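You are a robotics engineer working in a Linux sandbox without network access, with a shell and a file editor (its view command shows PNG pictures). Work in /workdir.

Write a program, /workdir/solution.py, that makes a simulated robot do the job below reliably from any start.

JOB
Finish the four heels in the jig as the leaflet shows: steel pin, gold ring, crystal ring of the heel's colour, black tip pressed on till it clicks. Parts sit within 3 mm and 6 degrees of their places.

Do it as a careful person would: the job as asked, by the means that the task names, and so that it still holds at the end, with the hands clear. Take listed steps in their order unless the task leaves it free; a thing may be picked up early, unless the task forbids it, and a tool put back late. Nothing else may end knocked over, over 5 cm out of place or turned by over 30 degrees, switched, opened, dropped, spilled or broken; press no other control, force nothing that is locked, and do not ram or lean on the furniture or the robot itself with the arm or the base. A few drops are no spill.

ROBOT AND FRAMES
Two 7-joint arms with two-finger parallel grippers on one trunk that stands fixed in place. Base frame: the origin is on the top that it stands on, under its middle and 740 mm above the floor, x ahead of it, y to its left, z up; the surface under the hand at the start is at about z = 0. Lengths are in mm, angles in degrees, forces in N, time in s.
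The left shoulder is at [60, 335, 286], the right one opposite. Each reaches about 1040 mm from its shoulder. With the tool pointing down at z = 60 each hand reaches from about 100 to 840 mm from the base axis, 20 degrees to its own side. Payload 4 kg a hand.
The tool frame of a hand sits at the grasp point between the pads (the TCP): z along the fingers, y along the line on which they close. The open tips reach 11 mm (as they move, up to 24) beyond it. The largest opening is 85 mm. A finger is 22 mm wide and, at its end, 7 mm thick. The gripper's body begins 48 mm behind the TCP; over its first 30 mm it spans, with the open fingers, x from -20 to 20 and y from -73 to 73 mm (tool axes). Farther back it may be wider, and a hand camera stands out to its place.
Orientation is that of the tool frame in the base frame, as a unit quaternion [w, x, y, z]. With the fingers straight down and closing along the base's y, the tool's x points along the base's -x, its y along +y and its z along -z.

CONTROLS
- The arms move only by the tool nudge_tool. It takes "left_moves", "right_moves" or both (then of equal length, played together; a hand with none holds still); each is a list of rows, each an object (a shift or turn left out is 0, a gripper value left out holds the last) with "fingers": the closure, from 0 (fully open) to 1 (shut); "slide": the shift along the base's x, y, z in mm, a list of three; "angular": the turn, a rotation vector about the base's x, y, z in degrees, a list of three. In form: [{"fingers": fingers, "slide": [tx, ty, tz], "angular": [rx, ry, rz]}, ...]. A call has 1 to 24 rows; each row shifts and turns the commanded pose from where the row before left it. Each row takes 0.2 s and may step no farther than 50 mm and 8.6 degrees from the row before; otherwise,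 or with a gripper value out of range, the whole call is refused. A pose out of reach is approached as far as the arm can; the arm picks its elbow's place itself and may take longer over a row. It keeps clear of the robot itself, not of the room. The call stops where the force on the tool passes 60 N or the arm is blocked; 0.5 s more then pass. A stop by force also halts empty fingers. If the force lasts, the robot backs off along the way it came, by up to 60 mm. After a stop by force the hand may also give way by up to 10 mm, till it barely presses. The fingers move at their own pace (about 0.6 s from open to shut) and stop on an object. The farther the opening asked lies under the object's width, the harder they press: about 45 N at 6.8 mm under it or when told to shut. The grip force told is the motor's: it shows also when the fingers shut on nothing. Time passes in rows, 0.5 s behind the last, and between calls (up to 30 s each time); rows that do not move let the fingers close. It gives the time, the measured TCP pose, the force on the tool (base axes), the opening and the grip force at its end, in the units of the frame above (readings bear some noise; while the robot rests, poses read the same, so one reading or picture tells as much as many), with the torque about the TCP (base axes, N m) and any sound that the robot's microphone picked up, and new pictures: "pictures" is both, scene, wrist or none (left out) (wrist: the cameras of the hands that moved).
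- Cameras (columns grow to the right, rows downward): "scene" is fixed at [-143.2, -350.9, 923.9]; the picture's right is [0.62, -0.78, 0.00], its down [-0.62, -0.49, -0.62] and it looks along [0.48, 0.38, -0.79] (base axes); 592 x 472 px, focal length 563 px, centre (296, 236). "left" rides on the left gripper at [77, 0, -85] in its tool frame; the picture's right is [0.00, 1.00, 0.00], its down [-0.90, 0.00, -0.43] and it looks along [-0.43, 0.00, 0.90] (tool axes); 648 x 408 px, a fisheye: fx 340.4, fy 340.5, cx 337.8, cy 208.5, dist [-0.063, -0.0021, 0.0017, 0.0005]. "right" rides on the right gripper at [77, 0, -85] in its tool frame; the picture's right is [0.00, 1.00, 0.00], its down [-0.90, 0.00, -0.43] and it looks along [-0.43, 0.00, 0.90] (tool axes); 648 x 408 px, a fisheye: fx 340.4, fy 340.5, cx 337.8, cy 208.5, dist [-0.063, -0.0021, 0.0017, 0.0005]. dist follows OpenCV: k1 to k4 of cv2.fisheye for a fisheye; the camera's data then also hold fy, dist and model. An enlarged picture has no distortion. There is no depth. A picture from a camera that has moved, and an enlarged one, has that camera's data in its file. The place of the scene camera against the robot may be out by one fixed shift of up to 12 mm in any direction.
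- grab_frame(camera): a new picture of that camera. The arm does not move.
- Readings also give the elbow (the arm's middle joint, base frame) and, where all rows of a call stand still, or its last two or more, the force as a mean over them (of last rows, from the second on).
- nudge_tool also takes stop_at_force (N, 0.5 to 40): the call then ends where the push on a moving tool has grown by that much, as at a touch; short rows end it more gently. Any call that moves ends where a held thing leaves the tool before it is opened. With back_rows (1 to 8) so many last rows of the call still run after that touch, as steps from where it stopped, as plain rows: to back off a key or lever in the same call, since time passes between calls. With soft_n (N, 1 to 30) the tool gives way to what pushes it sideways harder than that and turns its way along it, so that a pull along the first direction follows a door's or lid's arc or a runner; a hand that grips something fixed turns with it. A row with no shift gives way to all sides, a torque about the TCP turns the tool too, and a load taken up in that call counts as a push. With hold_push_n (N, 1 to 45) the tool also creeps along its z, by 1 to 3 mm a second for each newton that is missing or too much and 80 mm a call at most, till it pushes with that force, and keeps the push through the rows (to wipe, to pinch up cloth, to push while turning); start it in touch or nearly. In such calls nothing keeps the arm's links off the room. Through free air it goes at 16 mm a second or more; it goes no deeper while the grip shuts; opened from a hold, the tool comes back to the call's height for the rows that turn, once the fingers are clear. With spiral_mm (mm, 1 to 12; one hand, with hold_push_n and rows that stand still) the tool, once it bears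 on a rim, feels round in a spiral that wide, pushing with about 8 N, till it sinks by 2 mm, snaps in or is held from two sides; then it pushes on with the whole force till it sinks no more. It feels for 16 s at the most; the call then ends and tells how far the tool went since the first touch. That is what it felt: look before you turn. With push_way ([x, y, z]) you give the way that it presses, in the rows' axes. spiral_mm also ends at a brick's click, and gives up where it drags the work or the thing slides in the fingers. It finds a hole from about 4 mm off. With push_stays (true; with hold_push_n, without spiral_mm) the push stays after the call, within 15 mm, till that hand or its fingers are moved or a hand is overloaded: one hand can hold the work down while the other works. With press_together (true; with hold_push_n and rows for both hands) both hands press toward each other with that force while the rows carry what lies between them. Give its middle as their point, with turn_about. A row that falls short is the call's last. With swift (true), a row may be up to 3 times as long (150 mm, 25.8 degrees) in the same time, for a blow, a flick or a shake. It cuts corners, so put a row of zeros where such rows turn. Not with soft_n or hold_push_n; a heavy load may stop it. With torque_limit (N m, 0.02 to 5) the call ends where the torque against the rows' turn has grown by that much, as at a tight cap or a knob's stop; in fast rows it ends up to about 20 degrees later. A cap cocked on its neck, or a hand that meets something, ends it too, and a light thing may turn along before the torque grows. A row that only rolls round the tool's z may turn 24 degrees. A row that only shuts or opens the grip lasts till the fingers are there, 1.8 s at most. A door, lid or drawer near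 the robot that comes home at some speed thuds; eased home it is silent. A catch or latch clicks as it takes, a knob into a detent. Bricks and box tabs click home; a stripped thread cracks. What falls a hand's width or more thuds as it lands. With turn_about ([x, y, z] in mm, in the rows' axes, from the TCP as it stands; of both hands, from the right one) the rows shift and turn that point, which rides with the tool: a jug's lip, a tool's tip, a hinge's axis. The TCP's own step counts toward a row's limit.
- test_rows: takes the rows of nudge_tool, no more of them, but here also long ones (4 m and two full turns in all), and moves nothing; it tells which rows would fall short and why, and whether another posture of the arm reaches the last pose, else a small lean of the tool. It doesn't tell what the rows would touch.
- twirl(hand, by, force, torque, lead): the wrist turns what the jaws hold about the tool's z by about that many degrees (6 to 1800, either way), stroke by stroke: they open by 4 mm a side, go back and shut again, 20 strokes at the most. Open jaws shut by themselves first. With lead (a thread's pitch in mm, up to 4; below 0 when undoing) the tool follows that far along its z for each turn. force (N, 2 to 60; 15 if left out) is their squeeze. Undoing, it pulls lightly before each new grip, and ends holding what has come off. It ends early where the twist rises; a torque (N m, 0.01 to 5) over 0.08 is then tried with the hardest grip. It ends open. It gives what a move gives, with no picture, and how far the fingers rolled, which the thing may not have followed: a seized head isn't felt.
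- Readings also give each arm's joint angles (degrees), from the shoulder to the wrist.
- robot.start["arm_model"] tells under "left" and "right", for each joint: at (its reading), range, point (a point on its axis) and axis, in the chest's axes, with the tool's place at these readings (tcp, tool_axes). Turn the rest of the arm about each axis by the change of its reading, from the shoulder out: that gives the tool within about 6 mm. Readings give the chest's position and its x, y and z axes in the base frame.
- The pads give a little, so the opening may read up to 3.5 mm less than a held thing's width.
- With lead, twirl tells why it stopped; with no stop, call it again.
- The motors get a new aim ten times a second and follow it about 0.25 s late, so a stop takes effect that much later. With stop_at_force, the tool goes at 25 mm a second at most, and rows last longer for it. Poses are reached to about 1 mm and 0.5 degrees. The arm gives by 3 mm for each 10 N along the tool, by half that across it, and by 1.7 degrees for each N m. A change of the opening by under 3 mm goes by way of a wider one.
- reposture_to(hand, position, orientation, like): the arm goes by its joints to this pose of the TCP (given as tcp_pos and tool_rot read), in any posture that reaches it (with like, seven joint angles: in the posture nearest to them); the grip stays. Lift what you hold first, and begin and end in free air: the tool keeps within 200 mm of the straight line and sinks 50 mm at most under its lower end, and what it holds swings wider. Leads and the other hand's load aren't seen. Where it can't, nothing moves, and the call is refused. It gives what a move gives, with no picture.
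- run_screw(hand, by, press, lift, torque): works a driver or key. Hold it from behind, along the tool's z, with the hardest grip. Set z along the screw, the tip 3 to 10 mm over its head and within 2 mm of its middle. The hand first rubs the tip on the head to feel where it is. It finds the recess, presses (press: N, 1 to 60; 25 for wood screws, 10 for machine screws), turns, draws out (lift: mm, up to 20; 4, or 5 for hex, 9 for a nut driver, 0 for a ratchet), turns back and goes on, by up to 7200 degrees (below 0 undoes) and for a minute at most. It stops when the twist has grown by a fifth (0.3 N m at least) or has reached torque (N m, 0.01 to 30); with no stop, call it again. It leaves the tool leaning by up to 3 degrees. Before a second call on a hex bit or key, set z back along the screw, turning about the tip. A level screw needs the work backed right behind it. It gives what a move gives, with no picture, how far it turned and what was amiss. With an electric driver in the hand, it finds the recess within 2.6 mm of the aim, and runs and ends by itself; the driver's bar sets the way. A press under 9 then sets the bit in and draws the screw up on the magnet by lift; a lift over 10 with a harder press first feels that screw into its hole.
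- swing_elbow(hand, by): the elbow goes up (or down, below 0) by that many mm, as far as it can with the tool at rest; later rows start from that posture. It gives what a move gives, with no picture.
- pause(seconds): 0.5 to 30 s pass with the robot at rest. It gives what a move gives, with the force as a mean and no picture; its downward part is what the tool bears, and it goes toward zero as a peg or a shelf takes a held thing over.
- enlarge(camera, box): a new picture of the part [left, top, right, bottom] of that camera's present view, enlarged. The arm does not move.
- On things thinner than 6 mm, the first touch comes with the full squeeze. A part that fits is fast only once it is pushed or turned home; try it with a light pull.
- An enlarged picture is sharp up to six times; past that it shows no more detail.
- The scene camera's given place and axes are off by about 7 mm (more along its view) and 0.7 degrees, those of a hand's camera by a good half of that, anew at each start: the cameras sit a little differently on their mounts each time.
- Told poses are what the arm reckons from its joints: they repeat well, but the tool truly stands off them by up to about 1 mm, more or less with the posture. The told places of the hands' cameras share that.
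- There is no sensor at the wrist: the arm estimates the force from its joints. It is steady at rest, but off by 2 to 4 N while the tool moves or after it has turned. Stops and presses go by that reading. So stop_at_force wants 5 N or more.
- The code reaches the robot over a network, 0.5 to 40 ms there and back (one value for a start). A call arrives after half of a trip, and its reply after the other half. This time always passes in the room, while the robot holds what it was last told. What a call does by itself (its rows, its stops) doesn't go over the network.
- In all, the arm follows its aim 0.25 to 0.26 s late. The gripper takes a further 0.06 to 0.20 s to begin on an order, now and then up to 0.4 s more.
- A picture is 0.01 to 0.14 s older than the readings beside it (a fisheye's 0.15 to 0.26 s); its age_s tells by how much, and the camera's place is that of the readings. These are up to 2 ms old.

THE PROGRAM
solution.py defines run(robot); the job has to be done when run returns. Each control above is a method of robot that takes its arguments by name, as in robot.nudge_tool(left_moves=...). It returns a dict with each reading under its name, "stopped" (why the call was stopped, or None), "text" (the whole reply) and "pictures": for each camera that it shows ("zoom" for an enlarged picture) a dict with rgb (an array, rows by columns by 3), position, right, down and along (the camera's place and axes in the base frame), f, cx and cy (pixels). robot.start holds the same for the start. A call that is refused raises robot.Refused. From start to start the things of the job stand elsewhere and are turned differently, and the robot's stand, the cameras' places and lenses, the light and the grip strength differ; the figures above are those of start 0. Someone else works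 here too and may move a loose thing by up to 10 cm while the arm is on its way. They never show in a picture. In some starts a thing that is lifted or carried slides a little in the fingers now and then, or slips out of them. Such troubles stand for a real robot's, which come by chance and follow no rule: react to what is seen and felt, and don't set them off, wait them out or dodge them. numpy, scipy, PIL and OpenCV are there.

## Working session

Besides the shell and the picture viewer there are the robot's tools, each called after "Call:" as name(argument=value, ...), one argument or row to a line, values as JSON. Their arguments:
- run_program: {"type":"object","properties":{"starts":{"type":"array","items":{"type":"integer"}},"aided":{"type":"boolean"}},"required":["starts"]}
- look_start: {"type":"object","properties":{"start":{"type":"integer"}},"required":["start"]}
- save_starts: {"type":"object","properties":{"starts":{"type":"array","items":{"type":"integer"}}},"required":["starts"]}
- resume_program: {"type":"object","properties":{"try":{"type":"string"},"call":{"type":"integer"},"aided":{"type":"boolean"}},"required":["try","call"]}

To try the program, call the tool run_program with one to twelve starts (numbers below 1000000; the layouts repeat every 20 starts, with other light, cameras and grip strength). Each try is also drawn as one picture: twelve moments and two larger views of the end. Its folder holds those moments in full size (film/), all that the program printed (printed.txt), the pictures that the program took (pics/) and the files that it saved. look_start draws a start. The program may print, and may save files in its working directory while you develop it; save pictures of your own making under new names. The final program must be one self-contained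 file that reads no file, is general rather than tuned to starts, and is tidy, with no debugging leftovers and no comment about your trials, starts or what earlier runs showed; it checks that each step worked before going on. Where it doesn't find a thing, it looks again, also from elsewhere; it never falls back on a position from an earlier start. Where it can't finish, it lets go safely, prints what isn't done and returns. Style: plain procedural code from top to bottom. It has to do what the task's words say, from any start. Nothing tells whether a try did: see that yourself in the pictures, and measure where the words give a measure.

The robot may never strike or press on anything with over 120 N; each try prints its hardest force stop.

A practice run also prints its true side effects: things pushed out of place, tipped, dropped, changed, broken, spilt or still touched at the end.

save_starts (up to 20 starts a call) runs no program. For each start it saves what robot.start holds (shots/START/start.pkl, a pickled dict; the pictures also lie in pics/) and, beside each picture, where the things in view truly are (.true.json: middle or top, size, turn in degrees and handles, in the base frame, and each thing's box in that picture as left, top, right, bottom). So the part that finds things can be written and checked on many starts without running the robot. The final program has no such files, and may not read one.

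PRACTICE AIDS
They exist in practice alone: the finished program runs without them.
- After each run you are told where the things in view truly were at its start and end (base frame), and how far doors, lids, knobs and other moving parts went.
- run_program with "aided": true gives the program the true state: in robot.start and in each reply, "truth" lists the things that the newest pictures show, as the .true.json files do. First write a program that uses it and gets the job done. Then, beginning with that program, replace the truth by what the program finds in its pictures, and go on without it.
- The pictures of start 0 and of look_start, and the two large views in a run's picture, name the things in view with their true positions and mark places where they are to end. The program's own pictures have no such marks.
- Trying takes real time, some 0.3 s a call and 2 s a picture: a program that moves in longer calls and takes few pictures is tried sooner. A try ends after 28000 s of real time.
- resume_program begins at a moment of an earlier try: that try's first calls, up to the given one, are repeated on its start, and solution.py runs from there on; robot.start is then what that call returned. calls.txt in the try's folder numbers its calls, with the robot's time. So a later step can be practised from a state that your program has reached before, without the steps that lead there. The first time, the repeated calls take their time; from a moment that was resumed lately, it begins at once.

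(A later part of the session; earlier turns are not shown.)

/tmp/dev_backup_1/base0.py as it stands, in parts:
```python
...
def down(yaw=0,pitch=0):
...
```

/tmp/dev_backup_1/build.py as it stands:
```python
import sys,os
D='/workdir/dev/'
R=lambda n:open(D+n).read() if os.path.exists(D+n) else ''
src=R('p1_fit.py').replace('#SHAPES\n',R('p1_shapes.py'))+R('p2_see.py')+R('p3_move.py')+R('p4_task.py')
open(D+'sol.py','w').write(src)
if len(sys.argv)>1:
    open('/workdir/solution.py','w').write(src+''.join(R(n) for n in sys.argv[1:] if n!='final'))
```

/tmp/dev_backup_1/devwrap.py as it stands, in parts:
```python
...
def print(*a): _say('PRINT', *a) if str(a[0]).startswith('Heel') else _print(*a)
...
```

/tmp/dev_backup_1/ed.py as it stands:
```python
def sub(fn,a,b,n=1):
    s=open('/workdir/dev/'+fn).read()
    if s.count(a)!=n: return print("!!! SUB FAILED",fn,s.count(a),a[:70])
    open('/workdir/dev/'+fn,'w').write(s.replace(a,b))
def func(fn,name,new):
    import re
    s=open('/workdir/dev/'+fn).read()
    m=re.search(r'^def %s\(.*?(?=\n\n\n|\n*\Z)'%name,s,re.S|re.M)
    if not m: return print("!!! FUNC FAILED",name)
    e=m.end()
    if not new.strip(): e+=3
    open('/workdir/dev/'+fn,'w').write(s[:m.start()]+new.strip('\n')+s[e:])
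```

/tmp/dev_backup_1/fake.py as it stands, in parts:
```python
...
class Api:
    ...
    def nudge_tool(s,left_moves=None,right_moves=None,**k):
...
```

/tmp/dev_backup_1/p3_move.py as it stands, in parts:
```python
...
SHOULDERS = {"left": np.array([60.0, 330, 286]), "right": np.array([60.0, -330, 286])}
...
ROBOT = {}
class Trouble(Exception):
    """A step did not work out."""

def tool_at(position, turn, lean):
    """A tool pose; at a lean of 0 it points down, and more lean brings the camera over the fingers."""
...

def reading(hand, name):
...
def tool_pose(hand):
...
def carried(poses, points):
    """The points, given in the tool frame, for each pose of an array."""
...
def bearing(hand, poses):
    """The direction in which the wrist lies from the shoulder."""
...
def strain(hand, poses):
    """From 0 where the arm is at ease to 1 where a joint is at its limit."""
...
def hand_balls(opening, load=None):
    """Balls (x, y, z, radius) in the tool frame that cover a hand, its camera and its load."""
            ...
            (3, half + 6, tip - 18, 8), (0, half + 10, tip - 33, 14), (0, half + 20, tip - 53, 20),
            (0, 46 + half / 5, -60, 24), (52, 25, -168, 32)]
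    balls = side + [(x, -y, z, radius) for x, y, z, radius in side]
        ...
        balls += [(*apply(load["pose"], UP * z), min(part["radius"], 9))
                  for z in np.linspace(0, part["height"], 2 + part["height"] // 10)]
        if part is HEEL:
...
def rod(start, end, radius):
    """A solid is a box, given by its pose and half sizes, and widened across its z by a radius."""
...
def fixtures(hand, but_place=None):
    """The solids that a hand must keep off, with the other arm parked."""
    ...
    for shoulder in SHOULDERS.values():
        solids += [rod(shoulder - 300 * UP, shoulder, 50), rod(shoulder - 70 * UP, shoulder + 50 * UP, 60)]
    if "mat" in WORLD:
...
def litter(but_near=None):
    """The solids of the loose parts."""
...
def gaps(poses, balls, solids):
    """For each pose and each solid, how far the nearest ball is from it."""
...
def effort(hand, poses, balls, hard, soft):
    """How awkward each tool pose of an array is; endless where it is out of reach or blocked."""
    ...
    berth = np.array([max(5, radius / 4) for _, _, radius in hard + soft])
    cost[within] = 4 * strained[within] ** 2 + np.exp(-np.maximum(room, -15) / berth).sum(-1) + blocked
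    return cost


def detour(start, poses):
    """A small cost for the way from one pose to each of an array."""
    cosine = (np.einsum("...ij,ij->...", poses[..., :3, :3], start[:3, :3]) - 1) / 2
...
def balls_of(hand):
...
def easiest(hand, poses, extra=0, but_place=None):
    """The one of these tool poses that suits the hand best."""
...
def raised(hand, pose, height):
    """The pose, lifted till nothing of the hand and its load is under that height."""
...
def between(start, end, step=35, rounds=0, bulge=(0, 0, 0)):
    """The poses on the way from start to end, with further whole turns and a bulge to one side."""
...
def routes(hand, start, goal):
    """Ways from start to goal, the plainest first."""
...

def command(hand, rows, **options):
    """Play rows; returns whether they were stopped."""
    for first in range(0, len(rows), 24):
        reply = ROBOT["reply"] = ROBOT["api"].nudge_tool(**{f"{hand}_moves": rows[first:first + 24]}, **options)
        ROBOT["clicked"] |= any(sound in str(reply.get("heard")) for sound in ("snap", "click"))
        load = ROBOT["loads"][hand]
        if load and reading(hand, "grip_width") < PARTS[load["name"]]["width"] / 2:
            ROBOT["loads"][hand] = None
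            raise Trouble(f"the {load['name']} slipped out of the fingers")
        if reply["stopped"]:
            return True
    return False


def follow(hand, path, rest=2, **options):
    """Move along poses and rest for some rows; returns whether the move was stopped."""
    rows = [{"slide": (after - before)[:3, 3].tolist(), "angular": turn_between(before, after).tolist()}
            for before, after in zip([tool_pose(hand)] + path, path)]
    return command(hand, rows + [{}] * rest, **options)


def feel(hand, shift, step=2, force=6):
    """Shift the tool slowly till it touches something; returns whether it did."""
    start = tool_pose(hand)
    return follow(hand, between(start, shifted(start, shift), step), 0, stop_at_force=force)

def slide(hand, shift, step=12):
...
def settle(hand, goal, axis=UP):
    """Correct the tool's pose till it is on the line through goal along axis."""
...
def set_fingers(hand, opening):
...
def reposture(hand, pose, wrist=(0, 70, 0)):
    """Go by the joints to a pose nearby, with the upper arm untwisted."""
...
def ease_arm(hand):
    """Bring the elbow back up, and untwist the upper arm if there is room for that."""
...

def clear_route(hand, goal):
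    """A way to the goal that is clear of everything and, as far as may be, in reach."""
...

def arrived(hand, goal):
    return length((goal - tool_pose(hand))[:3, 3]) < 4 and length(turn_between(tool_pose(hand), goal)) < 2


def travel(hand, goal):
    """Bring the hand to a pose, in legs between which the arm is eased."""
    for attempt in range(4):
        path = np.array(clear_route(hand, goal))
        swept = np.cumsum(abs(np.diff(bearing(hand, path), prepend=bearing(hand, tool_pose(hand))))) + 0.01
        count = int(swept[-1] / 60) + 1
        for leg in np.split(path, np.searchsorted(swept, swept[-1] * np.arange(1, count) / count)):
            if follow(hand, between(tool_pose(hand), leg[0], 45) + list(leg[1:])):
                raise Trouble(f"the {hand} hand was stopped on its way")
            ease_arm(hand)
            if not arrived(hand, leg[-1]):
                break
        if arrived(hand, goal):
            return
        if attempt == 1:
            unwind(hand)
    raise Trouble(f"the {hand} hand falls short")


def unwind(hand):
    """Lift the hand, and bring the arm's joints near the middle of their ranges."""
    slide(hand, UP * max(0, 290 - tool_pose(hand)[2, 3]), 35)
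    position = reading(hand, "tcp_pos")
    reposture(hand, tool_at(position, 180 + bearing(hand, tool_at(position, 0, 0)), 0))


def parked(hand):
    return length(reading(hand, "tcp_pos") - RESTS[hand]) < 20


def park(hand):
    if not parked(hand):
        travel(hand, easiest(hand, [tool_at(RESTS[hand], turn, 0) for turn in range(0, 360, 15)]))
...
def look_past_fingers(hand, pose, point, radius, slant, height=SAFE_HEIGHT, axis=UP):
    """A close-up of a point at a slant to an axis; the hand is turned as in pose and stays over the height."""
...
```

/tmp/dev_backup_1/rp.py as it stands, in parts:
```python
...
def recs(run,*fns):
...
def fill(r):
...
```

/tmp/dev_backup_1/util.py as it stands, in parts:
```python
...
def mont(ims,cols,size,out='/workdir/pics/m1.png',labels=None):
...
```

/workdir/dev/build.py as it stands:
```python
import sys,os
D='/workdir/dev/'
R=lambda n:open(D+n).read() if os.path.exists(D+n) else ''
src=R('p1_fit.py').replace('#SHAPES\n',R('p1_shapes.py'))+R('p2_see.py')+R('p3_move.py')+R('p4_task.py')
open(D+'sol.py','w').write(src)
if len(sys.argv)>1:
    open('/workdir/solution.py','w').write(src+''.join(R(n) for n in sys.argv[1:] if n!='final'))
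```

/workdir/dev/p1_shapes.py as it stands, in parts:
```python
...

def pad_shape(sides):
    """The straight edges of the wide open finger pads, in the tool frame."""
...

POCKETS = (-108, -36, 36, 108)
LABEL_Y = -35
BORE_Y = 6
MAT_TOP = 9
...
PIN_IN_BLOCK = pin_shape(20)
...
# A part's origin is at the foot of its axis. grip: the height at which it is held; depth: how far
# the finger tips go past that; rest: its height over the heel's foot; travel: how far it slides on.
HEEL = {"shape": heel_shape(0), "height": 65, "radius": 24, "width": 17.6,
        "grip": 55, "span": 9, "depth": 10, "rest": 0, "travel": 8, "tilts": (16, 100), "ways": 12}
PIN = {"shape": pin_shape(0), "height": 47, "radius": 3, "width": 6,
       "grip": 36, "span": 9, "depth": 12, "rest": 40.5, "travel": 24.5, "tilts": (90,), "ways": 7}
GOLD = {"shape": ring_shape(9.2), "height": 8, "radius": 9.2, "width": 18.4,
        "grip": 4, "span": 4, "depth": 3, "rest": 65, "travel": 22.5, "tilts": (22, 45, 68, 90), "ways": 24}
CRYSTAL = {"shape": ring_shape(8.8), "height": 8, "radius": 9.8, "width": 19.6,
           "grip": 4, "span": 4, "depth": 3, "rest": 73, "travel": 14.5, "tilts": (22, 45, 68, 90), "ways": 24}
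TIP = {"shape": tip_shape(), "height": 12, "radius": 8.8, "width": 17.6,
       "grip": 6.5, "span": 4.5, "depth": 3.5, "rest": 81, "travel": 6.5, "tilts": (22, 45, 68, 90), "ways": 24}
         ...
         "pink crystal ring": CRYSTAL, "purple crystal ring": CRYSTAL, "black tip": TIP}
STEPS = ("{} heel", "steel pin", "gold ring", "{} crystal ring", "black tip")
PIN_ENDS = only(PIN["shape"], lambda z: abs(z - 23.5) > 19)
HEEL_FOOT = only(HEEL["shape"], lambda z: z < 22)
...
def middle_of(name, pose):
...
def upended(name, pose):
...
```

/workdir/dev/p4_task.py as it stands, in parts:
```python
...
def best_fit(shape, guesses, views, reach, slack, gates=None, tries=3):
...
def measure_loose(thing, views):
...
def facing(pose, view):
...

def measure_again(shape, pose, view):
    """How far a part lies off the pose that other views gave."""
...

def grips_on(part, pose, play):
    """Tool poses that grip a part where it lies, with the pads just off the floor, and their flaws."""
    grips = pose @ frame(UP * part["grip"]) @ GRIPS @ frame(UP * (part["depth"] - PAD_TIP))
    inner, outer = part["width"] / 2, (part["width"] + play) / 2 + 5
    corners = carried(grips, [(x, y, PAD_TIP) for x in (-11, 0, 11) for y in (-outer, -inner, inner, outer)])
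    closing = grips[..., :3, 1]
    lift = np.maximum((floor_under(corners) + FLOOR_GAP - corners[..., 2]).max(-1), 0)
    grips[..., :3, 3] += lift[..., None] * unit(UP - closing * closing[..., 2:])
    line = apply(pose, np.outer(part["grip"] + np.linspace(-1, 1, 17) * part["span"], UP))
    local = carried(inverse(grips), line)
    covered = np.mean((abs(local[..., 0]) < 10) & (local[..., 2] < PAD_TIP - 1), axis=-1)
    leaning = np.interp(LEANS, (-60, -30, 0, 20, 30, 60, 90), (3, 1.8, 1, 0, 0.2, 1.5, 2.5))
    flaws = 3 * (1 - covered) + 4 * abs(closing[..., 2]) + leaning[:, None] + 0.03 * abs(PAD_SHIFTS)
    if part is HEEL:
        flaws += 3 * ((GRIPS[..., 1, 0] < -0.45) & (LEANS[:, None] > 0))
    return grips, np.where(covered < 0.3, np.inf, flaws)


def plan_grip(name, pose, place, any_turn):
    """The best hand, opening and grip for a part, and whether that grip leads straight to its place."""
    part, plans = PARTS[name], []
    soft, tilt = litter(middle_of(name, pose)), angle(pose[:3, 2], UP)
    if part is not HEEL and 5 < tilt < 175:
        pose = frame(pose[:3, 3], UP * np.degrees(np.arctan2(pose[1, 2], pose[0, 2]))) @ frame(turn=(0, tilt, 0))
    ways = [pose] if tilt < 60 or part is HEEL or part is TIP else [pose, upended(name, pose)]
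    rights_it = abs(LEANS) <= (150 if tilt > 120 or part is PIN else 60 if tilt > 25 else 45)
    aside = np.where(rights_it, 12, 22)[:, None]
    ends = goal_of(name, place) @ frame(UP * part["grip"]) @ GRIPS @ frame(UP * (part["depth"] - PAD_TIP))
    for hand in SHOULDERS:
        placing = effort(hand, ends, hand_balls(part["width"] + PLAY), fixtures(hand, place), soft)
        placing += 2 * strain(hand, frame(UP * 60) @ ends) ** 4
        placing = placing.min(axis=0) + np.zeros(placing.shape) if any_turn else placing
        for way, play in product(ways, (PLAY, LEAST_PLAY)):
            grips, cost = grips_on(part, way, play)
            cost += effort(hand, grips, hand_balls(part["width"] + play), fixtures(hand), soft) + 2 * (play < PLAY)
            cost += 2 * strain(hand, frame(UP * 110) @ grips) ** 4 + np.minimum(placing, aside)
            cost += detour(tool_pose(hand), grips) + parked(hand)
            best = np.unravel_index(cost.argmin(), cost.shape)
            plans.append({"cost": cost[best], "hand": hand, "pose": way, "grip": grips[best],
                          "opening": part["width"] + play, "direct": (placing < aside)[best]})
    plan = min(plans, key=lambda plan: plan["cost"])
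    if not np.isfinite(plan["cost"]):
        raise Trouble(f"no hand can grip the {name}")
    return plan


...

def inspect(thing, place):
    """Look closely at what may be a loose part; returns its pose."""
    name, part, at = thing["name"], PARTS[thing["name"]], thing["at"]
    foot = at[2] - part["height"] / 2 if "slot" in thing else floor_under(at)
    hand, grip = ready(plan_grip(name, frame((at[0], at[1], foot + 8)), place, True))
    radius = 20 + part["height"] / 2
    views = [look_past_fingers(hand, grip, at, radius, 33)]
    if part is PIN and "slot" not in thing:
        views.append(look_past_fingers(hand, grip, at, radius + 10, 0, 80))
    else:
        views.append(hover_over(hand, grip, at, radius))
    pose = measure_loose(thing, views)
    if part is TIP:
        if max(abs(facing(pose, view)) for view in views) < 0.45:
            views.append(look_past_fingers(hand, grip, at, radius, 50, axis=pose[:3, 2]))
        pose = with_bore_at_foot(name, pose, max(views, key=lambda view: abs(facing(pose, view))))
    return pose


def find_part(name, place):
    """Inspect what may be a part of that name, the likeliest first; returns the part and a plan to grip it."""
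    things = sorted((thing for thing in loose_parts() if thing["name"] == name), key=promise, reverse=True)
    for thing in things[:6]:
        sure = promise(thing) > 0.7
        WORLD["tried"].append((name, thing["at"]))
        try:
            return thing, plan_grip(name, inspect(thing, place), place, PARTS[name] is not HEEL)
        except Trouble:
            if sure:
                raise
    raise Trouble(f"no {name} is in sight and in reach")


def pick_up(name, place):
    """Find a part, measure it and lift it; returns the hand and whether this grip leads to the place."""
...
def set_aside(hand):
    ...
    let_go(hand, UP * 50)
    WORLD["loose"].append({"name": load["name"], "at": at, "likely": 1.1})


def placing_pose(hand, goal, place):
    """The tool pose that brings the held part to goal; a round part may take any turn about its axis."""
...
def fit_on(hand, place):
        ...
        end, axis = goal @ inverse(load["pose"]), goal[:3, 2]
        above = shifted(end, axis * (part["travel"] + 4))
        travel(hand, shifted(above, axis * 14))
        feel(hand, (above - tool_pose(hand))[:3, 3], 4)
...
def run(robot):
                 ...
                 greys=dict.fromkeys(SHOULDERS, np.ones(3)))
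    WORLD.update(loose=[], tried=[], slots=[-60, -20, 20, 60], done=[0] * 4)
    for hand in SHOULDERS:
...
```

```bash
cd /workdir; tail -6 runs/016_start8/calls.txt; sed -n 252,262p runs/013_start8/calls.txt; tail -8 runs/014_start18/calls.txt; cd dev; cat > /tmp/x.py <<'E'
import sys; sys.path.insert(0,'/workdir/dev')
from ed import *
F='p3_move.py'
sub(F,'rod(shoulder - 300 * UP, shoulder, 50), rod(shoulder - 70 * UP, shoulder + 50 * UP, 60)','rod(shoulder - 300 * UP, shoulder, 60), rod(shoulder - 70 * UP, shoulder + 50 * UP, 70)')
sub(F,'(0, 46 + half / 5, -60, 24)','(0, 42 + half / 5, -60, 24)')
sub(F,'2 + part["height"] // 10)','2 + int(part["height"] / 10))')
func(F,'command','''
def command(hand, rows, **options):
    """Play rows; returns whether they were stopped."""
    reply = ROBOT["reply"] = ROBOT["api"].nudge_tool(**{f"{hand}_moves": rows}, **options)
    ROBOT["clicked"] |= any(sound in str(reply.get("heard")) for sound in ("snap", "click"))
    load = ROBOT["loads"][hand]
    if load and reading(hand, "grip_width") < PARTS[load["name"]]["width"] / 2:
        ROBOT["loads"][hand] = None
        raise Trouble(f"the {load['name']} slipped out of the fingers")
    return bool(reply["stopped"])


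def rows_for(hand, path):
    path = [tool_pose(hand), *between(tool_pose(hand), path[0], 45), *path[1:]]
    return [{"slide": (after - before)[:3, 3].tolist(), "angular": turn_between(before, after).tolist()}
            for before, after in zip(path, path[1:])]


def arrived(hand, goal):
    return length((goal - tool_pose(hand))[:3, 3]) < 4 and length(turn_between(tool_pose(hand), goal)) < 2
''')
sub(F,'''def arrived(hand, goal):
    return length((goal - tool_pose(hand))[:3, 3]) < 4 and length(turn_between(tool_pose(hand), goal)) < 2


def travel''','def travel')
func(F,'follow','''
def follow(hand, path, rest=2, **options):
    """Move along poses as far as the arm can, and rest for some rows; returns whether the move was stopped."""
    for first in range(0, len(path), 21):
        piece = path[first:first + 21]
        if command(hand, rows_for(hand, piece) + [{}] * rest, **options):
            return True
        if not arrived(hand, piece[-1]):
            break
    return False
''')
func(F,'clear_route','''
def is_clear(hand, path, ends=(0, -1)):
    """Whether the hand keeps off everything on a path, or at least comes no nearer than at these ends."""
    room = gaps(np.array([tool_pose(hand), *path]), balls_of(hand), fixtures(hand) + litter())
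    return (room > np.minimum(room[list(ends)].min(0) - 2, 6)).all()


def clear_route(hand, goal):
    """A way to the goal that is clear of everything and, as far as may be, in reach."""
    best, least = None, np.inf
    for path in routes(hand, tool_pose(hand), goal):
        faults = np.sum(strain(hand, np.array(path)) >= 1)
        if faults < least and is_clear(hand, path):
            best, least = path, faults
        if least == 0:
            break
    if best is None:
        raise Trouble(f"the {hand} hand has no clear way")
    return best
''')
func(F,'travel','''
def travel(hand, goal):
    """Bring the hand to a pose, in legs between which the arm is eased."""
    for attempt in range(4):
        path = np.array(clear_route(hand, goal))
        swept = np.cumsum(abs(np.diff(bearing(hand, path), prepend=bearing(hand, tool_pose(hand))))) + 0.01
        count = int(swept[-1] / 60) + 1
        for leg in np.split(path, np.searchsorted(swept, swept[-1] * np.arange(1, count) / count)):
            if follow(hand, leg):
                raise failure(goal, f"the {hand} hand was stopped on its way")
            ease_arm(hand)
            if len(leg) and not arrived(hand, leg[-1]):
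                break
        if arrived(hand, goal):
            return
        if attempt == 1:
            unwind(hand)
    raise failure(goal, f"the {hand} hand falls short")


def lift_clear(hand, height):
    """Lift the hand over a height: straight up as far as the arm can, and then at a slant."""
    top = raised(hand, tool_pose(hand), height)
    slide(hand, (top - tool_pose(hand))[:3, 3], 25)
    for shift in [*circle(70, 0, 8), *circle(150, 0, 8), *circle(250, 0, 8)]:
        if tool_pose(hand)[2, 3] > top[2, 3] - 5:
            break
        path = between(tool_pose(hand), shifted(top, shift), 25)
        if is_clear(hand, path, [0]):
            if "every row is in reach" in ROBOT["api"].test_rows(**{f"{hand}_moves": rows_for(hand, path)}):
                follow(hand, path)
''')
func(F,'unwind','''
def unwind(hand):
    """Lift the hand, and if there is a way, bring the arm's joints near the middle of their ranges."""
    lift_clear(hand, 270)
    here = reading(hand, "tcp_pos")
    others = [SHOULDERS[hand] + offset for offset in ((400, 0, 30), (350, 0, 150), (300, 150, 30), (300, -150, 30))]
    for position in [here, *others] * int(here[2] > 200):
        with suppress(ROBOT["api"].Refused):
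            reposture(hand, tool_at(position, 180 + bearing(hand, tool_at(position, 0, 0)), 0))
            break
''')
sub(F,'''def tool_at(''','''def failure(pose, text):
    """Note a tool pose that is better avoided from now on; returns the trouble to raise."""
    WORLD["failed"].append(pose)
    return Trouble(text)


def tool_at(''')
sub(F,'''+ blocked
    return cost''','''+ blocked
    for failed in WORLD["failed"]:
        alike = np.einsum("...ij,ij->...j", poses[..., :3, :3], failed[:3, :3])
        same = (length((poses - failed)[..., :3, 3] * (2, 2, 1)) < 70) & (abs(alike[..., 1]) > 0.92)
        cost += same * np.where(alike[..., 2] > 0.97, 10, 4)
    return cost''')
sub('p4_task.py','tried=[], slots','tried=[], failed=[], slots')
E
python3 /tmp/x.py; python3 build.py final; cat >> /workdir/solution.py <<'E'
def run(robot):
    np.set_printoptions(precision=0,suppress=True)
    ROBOT.update(api=robot,reply=robot.start,clicked=False,loads=dict.fromkeys(SHOULDERS));h='left'
    WORLD.update(loose=[],slots=[],failed=[])
    def st(m): print(m,tool_pose(h)[:3,3],'tilt %.0f'%angle(tool_pose(h)[:3,2],-UP),reading(h,'joint angles'),ROBOT['reply'].get("left joints allow a turn about the tool's z of"))
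    st('start');lift_clear(h,130);st('lifted');unwind(h);st('unwound')
    if angle(tool_pose(h)[:3,2],-UP)>5:
        p=tool_pose(h);follow(h,between(p,pointed(p,-UP)));st('down');unwind(h);st('unwound')
E
```

```text
255 484.9 s reposture_to
256 485.9 s nudge_tool
257 486.6 s nudge_tool
258 487.6 s nudge_tool
259 488.4 s reposture_to
260 489.1 s nudge_tool
252 482.1 s nudge_tool
253 483.3 s nudge_tool
254 484.2 s nudge_tool
255 485.0 s reposture_to
256 485.9 s nudge_tool
257 486.6 s nudge_tool
258 487.6 s nudge_tool
259 488.9 s nudge_tool
260 489.9 s nudge_tool
261 490.7 s reposture_to
262 491.6 s nudge_tool
307 571.4 s nudge_tool
308 572.1 s nudge_tool
309 572.8 s nudge_tool
310 572.8 s test_rows
311 572.8 s test_rows
312 572.8 s test_rows
313 572.8 s test_rows
314 572.8 s test_rows
```

Call:
resume_program(
  try="013_start8",
  call=258,
  aided=true,
)

```text
start 8: the program ran to its end; ended at 492 s after 14 calls; force stops 0; side effects: heel is still touched; picture: runs/017_start8/film.png
truly, at the start (base frame, mm): heel jig middle [458.0, 268.0, 19.0], turned -105.0 degrees; pink heel middle [309.0, 420.0, 42.0], turned -158.0 degrees; steel heel pin middle [480.0, 55.0, 39.0], turned -90.0 degrees; gold ring middle [573.0, 113.0, 13.0], turned 117.0 degrees; pink crystal ring middle [235.0, 184.0, 13.0], turned 65.0 degrees; pink heel middle [235.0, 604.0, 42.0], turned 13.0 degrees; steel heel pin middle [480.0, 15.0, 39.0], turned -90.0 degrees; gold ring middle [463.0, -123.0, 13.0], turned -168.0 degrees; pink crystal ring middle [297.0, 151.0, 13.0], turned 151.0 degrees; purple heel middle [229.0, 348.0, 42.0], turned 11.0 degrees; steel heel pin middle [480.0, -25.0, 39.0], turned -90.0 degrees; gold ring middle [573.0,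 -5.0, 13.0], turned 40.0 degrees; purple crystal ring middle [224.0, -118.0, 13.0], turned 156.0 degrees; purple heel middle [302.0, 617.0, 42.0], turned 33.0 degrees; steel heel pin middle [480.0, -65.0, 39.0], turned -90.0 degrees; gold ring middle [302.0, -174.0, 13.0], turned -23.0 degrees
truly, at the end (base frame, mm): heel jig middle [458.0, 268.0, 19.0], turned -105.0 degrees; pink heel middle [362.0, 419.0, 259.0], turned -137.0 degrees; steel heel pin middle [480.0, 55.0, 39.0], turned -90.0 degrees; gold ring middle [573.0, 113.0, 13.0], turned 117.0 degrees; pink crystal ring middle [235.0, 184.0, 13.0], turned 65.0 degrees; pink heel middle [260.0, 524.0, 42.0], turned 0.0 degrees; steel heel pin middle [480.0, 15.0, 39.0], turned -90.0 degrees; gold ring middle [463.0, -123.0, 13.0], turned -168.0 degrees; pink crystal ring middle [297.0, 151.0, 13.0], turned 151.0 degrees; purple heel middle [435.0, 163.0, 54.0], turned -104.0 degrees; steel heel pin middle [480.0, -25.0, 39.0], turned -90.0 degrees; gold ring middle [573.0, -5.0, 13.0], turned 40.0 degrees; purple crystal ring middle [224.0, -118.0, 13.0], turned 156.0 degrees; purple heel middle [453.0, 233.0, 54.0], turned -104.0 degrees; steel heel pin middle [480.0, -65.0, 39.0], turned -90.0 degrees; gold ring middle [302.0, -174.0, 13.0], turned -23.0 degrees
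start [348. 426. 284.] tilt 70 [ -28.   39.   82.  144.  -55.  117. -176.] [360.0, 0.0]
lifted [348. 426. 284.] tilt 70 [ -28.   39.   82.  144.  -55.  117. -176.] [360.0, 0.0]
unwound [347. 425. 285.] tilt 70 [ -28.   39.   82.  144.  -55.  117. -176.] [360.0, 0.0]
down [347. 425. 285.] tilt 70 [ -28.   39.   82.  144.  -55.  117. -176.] [360.0, 0.0]
unwound [346. 426. 287.] tilt 70 [ -28.   39.   82.  144.  -55.  117. -176.] [360.0, 0.0]
```

```bash
cd /workdir/dev; tail -15 ../runs/017_start8/calls.txt; python3 build.py final; cat >> /workdir/solution.py <<'E'
def run(robot):
    np.set_printoptions(precision=0,suppress=True)
    ROBOT.update(api=robot,reply=robot.start,clicked=False,loads=dict.fromkeys(SHOULDERS));h='left'
    WORLD.update(loose=[],slots=[],failed=[])
    def st(m): print(m,tool_pose(h)[:3,3],'tilt %.0f'%angle(tool_pose(h)[:3,2],-UP),reading(h,'joint angles'),ROBOT['reply'].get("left joints allow a turn about the tool's z of"),ROBOT['reply']['stopped'],[k for k in ROBOT['reply'] if not k.startswith(('left_','right_','chest'))][2:],reading(h,'wrist_force'))
    def tr(m,pose,w=(0,70,0)):
        try: reposture(h,pose,w);st(m);return 1
        except robot.Refused as e: print(m,e)
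    st('start');p=tool_pose(h);down=lambda q:tool_at(q,180+bearing(h,tool_at(q,0,0)),0)
    tr('out',down(np.array([480,330,300.])))
    follow(h,between(p,pointed(p,-UP)));st('down')
    follow(h,[p@frame(turn=UP*8*k) for k in range(1,12)]);st('rolled')
    p=tool_pose(h);w=unit(wrist_and_elbow(h,p)[0]-SHOULDERS[h])
    follow(h,between(p,shifted(p,w*80),10));st('outward')
    unwind(h);st('unwound')
E
```

```text
248 477.9 s nudge_tool
249 479.4 s nudge_tool
250 480.4 s nudge_tool
251 481.1 s reposture_to
252 482.1 s nudge_tool
253 483.3 s nudge_tool
254 484.2 s nudge_tool
255 485.0 s reposture_to
256 485.9 s nudge_tool
257 486.6 s nudge_tool
258 487.6 s nudge_tool
259 488.5 s nudge_tool
260 489.6 s nudge_tool
261 490.5 s nudge_tool
262 491.6 s nudge_tool
```

Call:
resume_program(
  try="013_start8",
  call=258,
  aided=true,
)

```text
start 8: the program ran to its end; ended at 503 s after 10 calls; force stops 0; side effects: heel is still touched; picture: runs/018_start8/film.png
truly, at the start (base frame, mm): heel jig middle [458.0, 268.0, 19.0], turned -105.0 degrees; pink heel middle [309.0, 420.0, 42.0], turned -158.0 degrees; steel heel pin middle [480.0, 55.0, 39.0], turned -90.0 degrees; gold ring middle [573.0, 113.0, 13.0], turned 117.0 degrees; pink crystal ring middle [235.0, 184.0, 13.0], turned 65.0 degrees; pink heel middle [235.0, 604.0, 42.0], turned 13.0 degrees; steel heel pin middle [480.0, 15.0, 39.0], turned -90.0 degrees; gold ring middle [463.0, -123.0, 13.0], turned -168.0 degrees; pink crystal ring middle [297.0, 151.0, 13.0], turned 151.0 degrees; purple heel middle [229.0, 348.0, 42.0], turned 11.0 degrees; steel heel pin middle [480.0, -25.0, 39.0], turned -90.0 degrees; gold ring middle [573.0, -5.0, 13.0], turned 40.0 degrees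; purple crystal ring middle [224.0, -118.0, 13.0], turned 156.0 degrees; purple heel middle [302.0, 617.0, 42.0], turned 33.0 degrees; steel heel pin middle [480.0, -65.0, 39.0], turned -90.0 degrees; gold ring middle [302.0, -174.0, 13.0], turned -23.0 degrees
truly, at the end (base frame, mm): heel jig middle [458.0, 268.0, 19.0], turned -105.0 degrees; pink heel middle [342.0, 191.0, 289.0], turned -123.0 degrees; steel heel pin middle [480.0, 55.0, 39.0], turned -90.0 degrees; gold ring middle [573.0, 113.0, 13.0], turned 117.0 degrees; pink crystal ring middle [235.0, 184.0, 13.0], turned 65.0 degrees; pink heel middle [260.0, 524.0, 42.0], turned 0.0 degrees; steel heel pin middle [480.0, 15.0, 39.0], turned -90.0 degrees; gold ring middle [463.0, -123.0, 13.0], turned -168.0 degrees; pink crystal ring middle [297.0, 151.0, 13.0], turned 151.0 degrees; purple heel middle [435.0, 163.0, 54.0], turned -104.0 degrees; steel heel pin middle [480.0, -25.0, 39.0], turned -90.0 degrees; gold ring middle [573.0, -5.0, 13.0], turned 40.0 degrees; purple crystal ring middle [224.0, -118.0, 13.0], turned 156.0 degrees; purple heel middle [453.0, 233.0, 54.0], turned -104.0 degrees; steel heel pin middle [480.0, -65.0, 39.0], turned -90.0 degrees; gold ring middle [302.0, -174.0, 13.0], turned -23.0 degrees
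start [348. 426. 284.] tilt 70 [ -28.   39.   82.  144.  -55.  117. -176.] [360.0, 0.0] None ['time', "left joints allow a turn about the tool's z of", 'truth', 'pictures', 'arm_model'] [ -7. -10.   6.]
out it found no way there; nothing moved
down [348. 426. 283.] tilt 70 [ -28.   39.   82.  144.  -55.  117. -175.] [360.0, 0.0] None ['time', 'left hand out of reach, approached as far as the arm can', "left joints allow a turn about the tool's z of", 'truth', 'pictures'] [-5. -8.  7.]
rolled [347. 427. 284.] tilt 70 [ -39.   25.   57.  144.  -61.   99. -100.] [280.0, -80.0] None ['time', "left joints allow a turn about the tool's z of", 'truth', 'pictures'] [-6. -8.  6.]
outward [357. 498. 316.] tilt 70 [ -42.   25.   53.  129.  -64.  104. -113.] [290.0, -70.0] None ['time', "left joints allow a turn about the tool's z of", 'truth', 'pictures'] [ -6. -10.   6.]
unwound [361. 180. 316.] tilt 0 [ 22.   4.  -4. 100.   0.  75.  -0.] None None ['time', 'truth', 'pictures'] [-1. -1. -0.]
```

```bash
cd /workdir/dev; cat > /tmp/x.py <<'E'
import sys; sys.path.insert(0,'/workdir/dev')
from ed import *
F='p3_move.py'
func(F,'unwind','''
def unwind(hand):
    """Lift the hand, and if there is a way, bring the arm's joints near the middle of their ranges."""
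    for offset in (None, None, (400, 0, 30), (300, -150, 30), (300, 150, 30), (350, 0, 150)):
        lift_clear(hand, 270)
        pose = tool_pose(hand)
        position = pose[:3, 3] if offset is None else SHOULDERS[hand] + offset
        if pose[2, 3] > 200:
            with suppress(ROBOT["api"].Refused):
                reposture(hand, tool_at(position, 180 + bearing(hand, tool_at(position, 0, 0)), 0))
                return
        out, roll = wrist_and_elbow(hand, pose)[0] - SHOULDERS[hand], reading(hand, "joint angles")[6]
        looser = shifted(pose, unit(out) * np.clip(450 - length(out), -60, 60)) @ frame(turn=-UP * roll / 2)
        if is_clear(hand, between(pose, looser), [0]):
            follow(hand, between(pose, looser))
''')
F='p1_shapes.py'
sub(F,'''def pad_shape(sides):''','''def pad_shape(sides):''')
sub(F,'''

POCKETS = (''','''

def by_its_ends(part):
    """A lying part, seen as a thing that stands and is gripped by the part's two ends."""
    radius = part["width"] / 2
    return {"height": part["width"], "radius": max(radius, part["height"] / 2), "width": part["height"],
            "grip": radius, "span": radius, "depth": radius, "bare": 0, "tilts": (0,)}


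POCKETS = (''')
sub(F,'''STEPS = (''','''PARTS |= {"lying " + name: by_its_ends(part) for name, part in PARTS.items() if part is not HEEL}
STEPS = (''')
sub(F,'''# the finger tips go past that; rest: its height over the heel's foot; travel: how far it slides on.''',
'''# the finger tips go past that; bare: the height that the pads must stay above to set it in;
# rest: its height over the heel's foot; travel: how far it slides on; tilts, ways: how it may lie.''')
sub(F,'''"width": 17.6,
        "grip": 55, "span": 9, "depth": 10, "rest": 0,''','''"width": 17.6, "grip": 55, "span": 9,
        "depth": 10, "bare": 14, "rest": 0,''')
sub(F,'''"width": 6,
       "grip": 36, "span": 9, "depth": 12, "rest"''','''"width": 6, "grip": 36, "span": 9,
       "depth": 12, "bare": 14, "rest"''')
sub(F,'''"width": 18.4,
        "grip": 4, "span": 4, "depth": 3, "rest"''','''"width": 18.4, "grip": 4, "span": 4,
        "depth": 3, "bare": -4.5, "rest"''')
sub(F,'''"width": 19.6,
           "grip": 4, "span": 4, "depth": 3, "rest"''','''"width": 19.6, "grip": 4, "span": 4,
           "depth": 3, "bare": -4.5, "rest"''')
sub(F,'''"width": 17.6,
       "grip": 6.5, "span": 4.5, "depth": 3.5, "rest"''','''"width": 17.6, "grip": 6.5, "span": 4.5,
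       "depth": 3.5, "bare": 0.5, "rest"''')
F='p4_task.py'
func(F,'grips_on','''
def grips_on(part, pose, play):
    """Tool poses that grip a part where it lies, with the pads just off the floor, and their flaws."""
    tip, inner, outer = finger_reach(part["width"]), part["width"] / 2, (part["width"] + play) / 2 + 5
    grips = pose @ frame(UP * part["grip"]) @ GRIPS @ frame(UP * (part["depth"] - tip))
    corners = carried(grips, [(x, y, tip) for x in (-11, -5, 0, 5, 11) for y in (-outer, -inner, inner, outer)])
    closing = grips[..., :3, 1]
    lift = np.maximum((floor_under(corners) + FLOOR_GAP - corners[..., 2]).max(-1), 0)
    grips[..., :3, 3] += lift[..., None] * unit(UP - closing * closing[..., 2:])
    line = apply(pose, np.outer(part["grip"] + np.linspace(-1, 1, 17) * part["span"], UP))
    local = carried(inverse(grips), line)
    covered = np.mean((abs(local[..., 0]) < 10) & (local[..., 2] < tip - 1), axis=-1)
    leaning = np.interp(LEANS, (-60, -30, 0, 20, 30, 60, 90), (3, 1.8, 1, 0, 0.2, 1.5, 2.5))
    flaws = 3 * (1 - covered) + 4 * abs(closing[..., 2]) + leaning[:, None] + 0.03 * abs(PAD_SHIFTS)
    if part is HEEL:
        flaws += 3 * ((GRIPS[..., 1, 0] < -0.45) & (LEANS[:, None] > 0))
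    if "shape" not in part:
        flaws += np.where(abs(GRIPS[..., 1, 1]) > 0.99, 6, np.inf)
    return grips, np.where(covered < 0.3, np.inf, flaws)


def overhangs(part, pose, grips):
    """Whether the pads reach so far down the part that they would meet what it is set on."""
    local = carried(inverse(grips), apply(pose, circle(5, part["bare"], 8)))
    return ((abs(local[..., 0]) < 11) & (local[..., 2] < PAD_TIP)).any(-1)


def ways_to_hold(name, pose):
    """A part as it is and, if it lies, also upended and by its two ends: (name, pose)."""
    part, tilt = PARTS[name], angle(pose[:3, 2], UP)
    if part is HEEL or not 5 < tilt < 175:
        return [(name, pose)]
    way = np.degrees(np.arctan2(pose[1, 2], pose[0, 2]))
    pose = frame(pose[:3, 3], UP * way) @ frame(turn=(0, tilt, 0))
    ways = [(name, pose)]
    if tilt > 60 and part is not TIP:
        ways.append((name, upended(name, pose)))
    if abs(tilt - 90) < 20:
        ways.append(("lying " + name, frame(middle_of(name, pose) - UP * part["width"] / 2, UP * (way - 90))))
    return ways
''')
func(F,'plan_grip','''
def plan_grip(name, pose, place, any_turn):
    """The best hand, opening and grip for a part, and whether that grip leads straight to its place."""
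    part, plans = PARTS[name], []
    soft, tilt = litter(middle_of(name, pose)), angle(pose[:3, 2], UP)
    rights_it = abs(LEANS) <= (150 if tilt > 120 or part is PIN else 60 if tilt > 25 else 45)
    aside = np.where(rights_it, 12, 22)[:, None]
    ends = goal_of(name, place) @ frame(UP * part["grip"]) @ GRIPS @ frame(UP * (part["depth"] - PAD_TIP))
    for hand in SHOULDERS:
        placing = effort(hand, ends, hand_balls(part["width"] + PLAY), fixtures(hand, place), soft)
        placing += 2 * strain(hand, frame(UP * 60) @ ends) ** 4
        placing = placing.min(axis=0) + np.zeros(placing.shape) if any_turn else placing
        for (held, way), play in product(ways_to_hold(name, pose), (PLAY, LEAST_PLAY)):
            opening = PARTS[held]["width"] + play
            grips, cost = grips_on(PARTS[held], way, play)
            direct = (placing < aside) & ~overhangs(part, way, grips) & (held == name)
            cost += effort(hand, grips, hand_balls(opening), fixtures(hand), soft) + 2 * (play < PLAY)
            cost += 2 * strain(hand, frame(UP * 110) @ grips) ** 4 + np.where(direct, placing, aside)
            cost += detour(tool_pose(hand), grips) + parked(hand)
            best = np.unravel_index(cost.argmin(), cost.shape)
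            plans.append({"cost": cost[best], "hand": hand, "name": held, "pose": way, "grip": grips[best],
                          "opening": opening, "direct": direct[best]})
    plan = min(plans, key=lambda plan: plan["cost"])
    if not np.isfinite(plan["cost"]):
        raise Trouble(f"no hand can grip the {name}")
    return plan
''')
func(F,'find_part','''
def find_part(name, place):
    """Inspect what may be a part of that name, the likeliest first; returns it, its pose and a plan to grip it."""
    things = sorted((thing for thing in loose_parts() if thing["name"] == name), key=promise, reverse=True)
    for thing in things[:6]:
        sure = promise(thing) > 0.7
        WORLD["tried"].append((name, thing["at"]))
        try:
            pose = inspect(thing, place)
            return thing, pose, plan_grip(name, pose, place, PARTS[name] is not HEEL)
        except Trouble:
            if sure:
                raise
    raise Trouble(f"no {name} is in sight and in reach")
''')
func(F,'pick_up','''
def grasp(plan, shift, on_floor):
    """Lower the fingers round a part, to the floor if it is that thin, and shut them; returns its pose in them."""
    hand, name, part = plan["hand"], plan["name"], PARTS[plan["name"]]
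    pose, grip = shifted(plan["pose"], shift), shifted(plan["grip"], shift)
    travel(hand, shifted(grip, UP * 35))
    if feel(hand, (shifted(grip, UP * 5) - tool_pose(hand))[:3, 3], 4):
        raise failure(grip, f"a finger met something beside the {name}")
    settle(hand, shifted(grip, UP * 5))
    growth = finger_reach(part["width"]) - finger_reach(plan["opening"])
    if feel(hand, -UP * ((tool_pose(hand) - grip)[2, 3] + (6 + growth) * on_floor)) and (growth > 1 or not on_floor):
        slide(hand, UP * max(growth, 1.5))
    set_fingers(hand, 0)
    if not -min(4.5, part["width"] / 2) < reading(hand, "grip_width") - part["width"] < 2.5:
        set_fingers(hand, plan["opening"])
        raise failure(grip, f"the fingers missed the {name}")
    if on_floor:
        pose = shifted(pose, UP * ((tool_pose(hand) - grip)[2, 3] + FLOOR_GAP))
    held = inverse(tool_pose(hand)) @ pose @ frame(UP * part["grip"])
    return placed(pointed(held, unit(held[:3, 2] * (1, 0, 1))), held[:3, 3] * (1, 0, 1)) @ frame(-UP * part["grip"])


def pick_up(name, place):
    """Find a part, measure it and lift it; returns the hand and whether this grip leads to the place."""
    thing, pose, plan = find_part(name, place)
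    part, shift = PARTS[name], np.zeros(3)
    hand, grip = ready(plan)
    lying_pin = part is PIN and abs(pose[2, 2]) < 0.5
    if not lying_pin and (parked(hand) or length(turn_between(tool_pose(hand), grip)) > 20):
        view = hover_over(hand, grip, middle_of(name, pose), 20 + part["height"] / 2)
        shift = measure_again(PIN_IN_BLOCK if part is PIN else part["shape"], pose, view)
    WORLD["loose"] = [other for other in WORLD["loose"] if other is not thing]
    held = grasp(plan, shift, lying_pin)
    ROBOT["loads"][hand] = {"name": plan["name"], "gripped": held, "pose": held, "slot": thing.get("slot")}
    slide(hand, UP * 30, 7)
    if "slot" not in thing:
        WORLD["tried"].pop()
    return hand, plan["direct"]
''')
sub(F,'''WORLD["loose"].append({"name": load["name"], "at": at''','''WORLD["loose"].append({"name": load["name"].removeprefix("lying "), "at": at''')
func(F,'placing_pose','''
def has_room(hand, pose, place):
    """Whether the hand can take a pose at a pocket and let go there."""
    balls = hand_balls(reading(hand, "grip_width") + LEAST_PLAY)
    return np.isfinite(effort(hand, pose[None], balls, fixtures(hand, place), [])[0])


def placing_pose(hand, goal, place):
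    """The tool pose that brings the held part to goal; a round part may take any turn about its axis."""
    load = ROBOT["loads"][hand]
    if PARTS[load["name"]] is not HEEL:
        goal = placed(pointed(tool_pose(hand) @ load["pose"], goal[:3, 2]), goal[:3, 3])
        poses = np.array([goal @ frame(turn=UP * turn) @ inverse(load["pose"]) for turn in range(0, 360, 10)])
        return easiest(hand, poses, 2 * strain(hand, frame(UP * 60) @ poses) ** 4, place)
    if not has_room(hand, goal @ inverse(load["pose"]), place):
        raise Trouble(f"the {load['name']} cannot be set in with this grip")
    return goal @ inverse(load["pose"])
''')
sub(F,'''        above = shifted(end, axis * (part["travel"] + 4))
''','''        if not has_room(hand, end, place):
            continue
        above = shifted(end, axis * (part["travel"] + 4))
''')
sub(F,'''def measure_again(''','''def with_flat_side_right(pose, views):
    """The pose of a heel, spun by the quarter turns that make the outline of its foot fit best."""
    slack = (2, 2, 2, 0.5, 0.5, 15)
    poses = [best_fit(HEEL["shape"], [pose @ frame(turn=UP * (spin + more)) for more in (-30, -15, 0, 15, 30)],
                      views[-2:], 3, slack, tries=2)[0] for spin in (90, 180, 270)]
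    return max([pose] + poses, key=lambda pose: sum(refine(HEEL_FOOT, pose, [view], (1, 1, 1, 0.5, 0.5, 3))[1]
                                                    for view in views))


def measure_again(''')
func(F,'inspect','''
def inspect(thing, place):
    """Look closely at what may be a loose part; returns its pose."""
    name, part, at = thing["name"], PARTS[thing["name"]], thing["at"]
    foot = at[2] - part["height"] / 2 if "slot" in thing else floor_under(at)
    hand, grip = ready(plan_grip(name, frame((at[0], at[1], foot + 8)), place, True))
    radius = 20 + part["height"] / 2
    views = [look_past_fingers(hand, grip, at, radius, slant) for slant in ((0, 33) if part is HEEL else (33,))]
    if part is PIN and "slot" not in thing:
        views.append(look_past_fingers(hand, grip, at, radius + 10, 0, 80))
    else:
        views.append(hover_over(hand, grip, at, radius))
    pose = measure_loose(thing, views[-2:])
    if part is HEEL:
        pose = with_flat_side_right(pose, views)
    if part is TIP:
        if max(abs(facing(pose, view)) for view in views) < 0.45:
            views.append(look_past_fingers(hand, grip, at, radius, 50, axis=pose[:3, 2]))
        pose = with_bore_at_foot(name, pose, max(views, key=lambda view: abs(facing(pose, view))))
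    return pose
''')
E
python3 /tmp/x.py; python3 build.py; python3 --version; grep -n "pin" ../runs/013_start13/log.txt | sed -n 1,40p | cut -c1-150; cat L.sh
```

```text
Python 3.13.15
8:  68.7 c42 jig [384. 285.  21.] t0.0 y3 ['pink', 'pink', 'purple', 'purple']
9:  68.7 c42 parts pinheel:2 purheel:2 ste pin:0 golring:4 pinring:2 purring:2 bla tip:4
10:  68.7 c42 == choose pink heel [322. 524.  30.] 0.97
20: 121.9 c71 == choose pink heel [533.5 565.8  30. ] 0.94
57: 301.9 c189 jig [384. 285.  21.] t0.0 y3 ['pink', 'pink', 'purple', 'purple']
58: 301.9 c189 parts pinheel:0 purheel:1 ste pin:0 golring:4 pinring:2 purring:2 bla tip:4
64: 375.9 c224 jig [381. 285.  21.] t0.0 y3 ['pink', 'pink', 'purple', 'purple']
65: 375.9 c224 parts pinheel:0 purheel:1 ste pin:0 golring:4 pinring:2 purring:2 bla tip:4
76: 430.3 c252 == choose steel pin [480.   55.5  39. ] 1.0
86: 473.9 c285 == choose steel pin [480.   15.5  39. ] 1.0
96: 513.5 c313 == choose steel pin [480.  -24.5  39. ] 1.0
106: 554.6 c343 == choose steel pin [480.  -64.5  39. ] 1.0
112: 576.5 c357 CHAOS drop steel pin [494.5 214.3 179.3]
113: 577.6 c358 TROUBLE in command the steel pin slipped out of the fingers
114: 577.6 c358 PRINT Heel 4, step 2: the steel pin slipped out of the fingers.
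116: 624.8 c390 jig [381. 285.  21.] t0.0 y3 ['pink', 'pink', 'purple', 'purple']
117: 624.8 c390 parts pinheel:0 purheel:0 ste pin:0 golring:4 pinring:2 purring:2 bla tip:4
118: 624.8 c390 == choose steel pin [481.5 -64.5  39. ] 1.0
120: 641.5 c395 TROUBLE in measure_loose no pin stands at that place of the block
121: 641.5 c395 == choose steel pin [730.2 490.1  12. ] 0.24
122: 641.5 c395 TROUBLE in plan_grip no hand can grip the steel pin
123: 641.5 c395 == choose steel pin [585.9 302.8  12. ] 0.24
127: 648.7 c399 TROUBLE in measure_loose no steel pin shows where it was expected
128: 648.7 c399 == choose steel pin [496.6 261.2  12. ] 0.23
132: 655.5 c403 TROUBLE in measure_loose no steel pin shows where it was expected
133: 655.5 c403 == choose steel pin [445.2 293.9  12. ] 0.22
138: 663.3 c407 TROUBLE in plan_grip no hand can grip the steel pin
139: 663.3 c407 == choose steel pin [494.1 316.7  12. ] 0.21
146: 678.5 c415 TROUBLE in plan_grip no hand can grip the steel pin
147: 678.5 c415 TROUBLE in pick_up no steel pin is in sight and in reach
148: 678.5 c415 PRINT Heel 4, step 2: no steel pin is in sight and in reach.
152: 737.5 c450 jig [384. 285.  21.] t0.0 y3 ['pink', 'pink', 'purple', 'purple']
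153: 737.5 c450 parts pinheel:0 purheel:0 ste pin:0 golring:4 pinring:2 purring:2 bla tip:4
154: 737.5 c450 == choose steel pin [ 553.9 -155.9   12. ] 0.26
159: 754.9 c456 TROUBLE in measure_loose no steel pin shows where it was expected
160: 754.9 c456 == choose steel pin [18.2  0.8 12. ] 0.22
161: 754.9 c456 TROUBLE in plan_grip no hand can grip the steel pin
162: 754.9 c456 == choose steel pin [274.6 250.6  12. ] 0.21
167: 777.9 c466 TROUBLE in measure_loose no steel pin shows where it was expected
168: 777.9 c466 == choose steel pin [351.1 254.6  12. ] 0.19
awk -v a=$2 -v b=$3 '$1>=a && $1<=b' /workdir/runs/$1/log.txt | grep -vE "swing_elbow|reposture_to (l|r)| cal | jig | parts |PRINT|${4:-zzz}" | sed 's/  */ /g; s/TROUBLE in/T/' | cut -c1-120 | uniq
```

```bash
cd /workdir/dev; cat > e3.py <<'E'
from rp import *
ims=[]
for r in recs('013_start13','spot_parts'):
    if not 600<r['t']<760: continue
    (V,)=fill(r)
    for v in V:
        p=np.array([555,151,33.])
        if well_seen(v,p):
            c=project(v,p);ims.append(cv2.resize(cv2.getRectSubPix(v['rgb'].astype(np.uint8),(100,100),tuple(map(float,c))),(300,300),interpolation=cv2.INTER_CUBIC));print(int(length((v['camera'][:3,3]-p)[:2])),[(n,a.round(),round(w,2)) for n,a,w in spot_in_view(v) if length((a-p)[:2])<30])
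mont(ims[:10],5,300)
E
python3 e3.py
```

```text
305 [('steel pin', array([566., 171.,  12.]), np.float64(0.19))]
437 []
250 [('steel pin', array([563., 139.,  12.]), np.float64(0.16))]
300 [('steel pin', array([568., 149.,  12.]), np.float64(0.37))]
138 []
393 []
378 []
176 []
182 []
```

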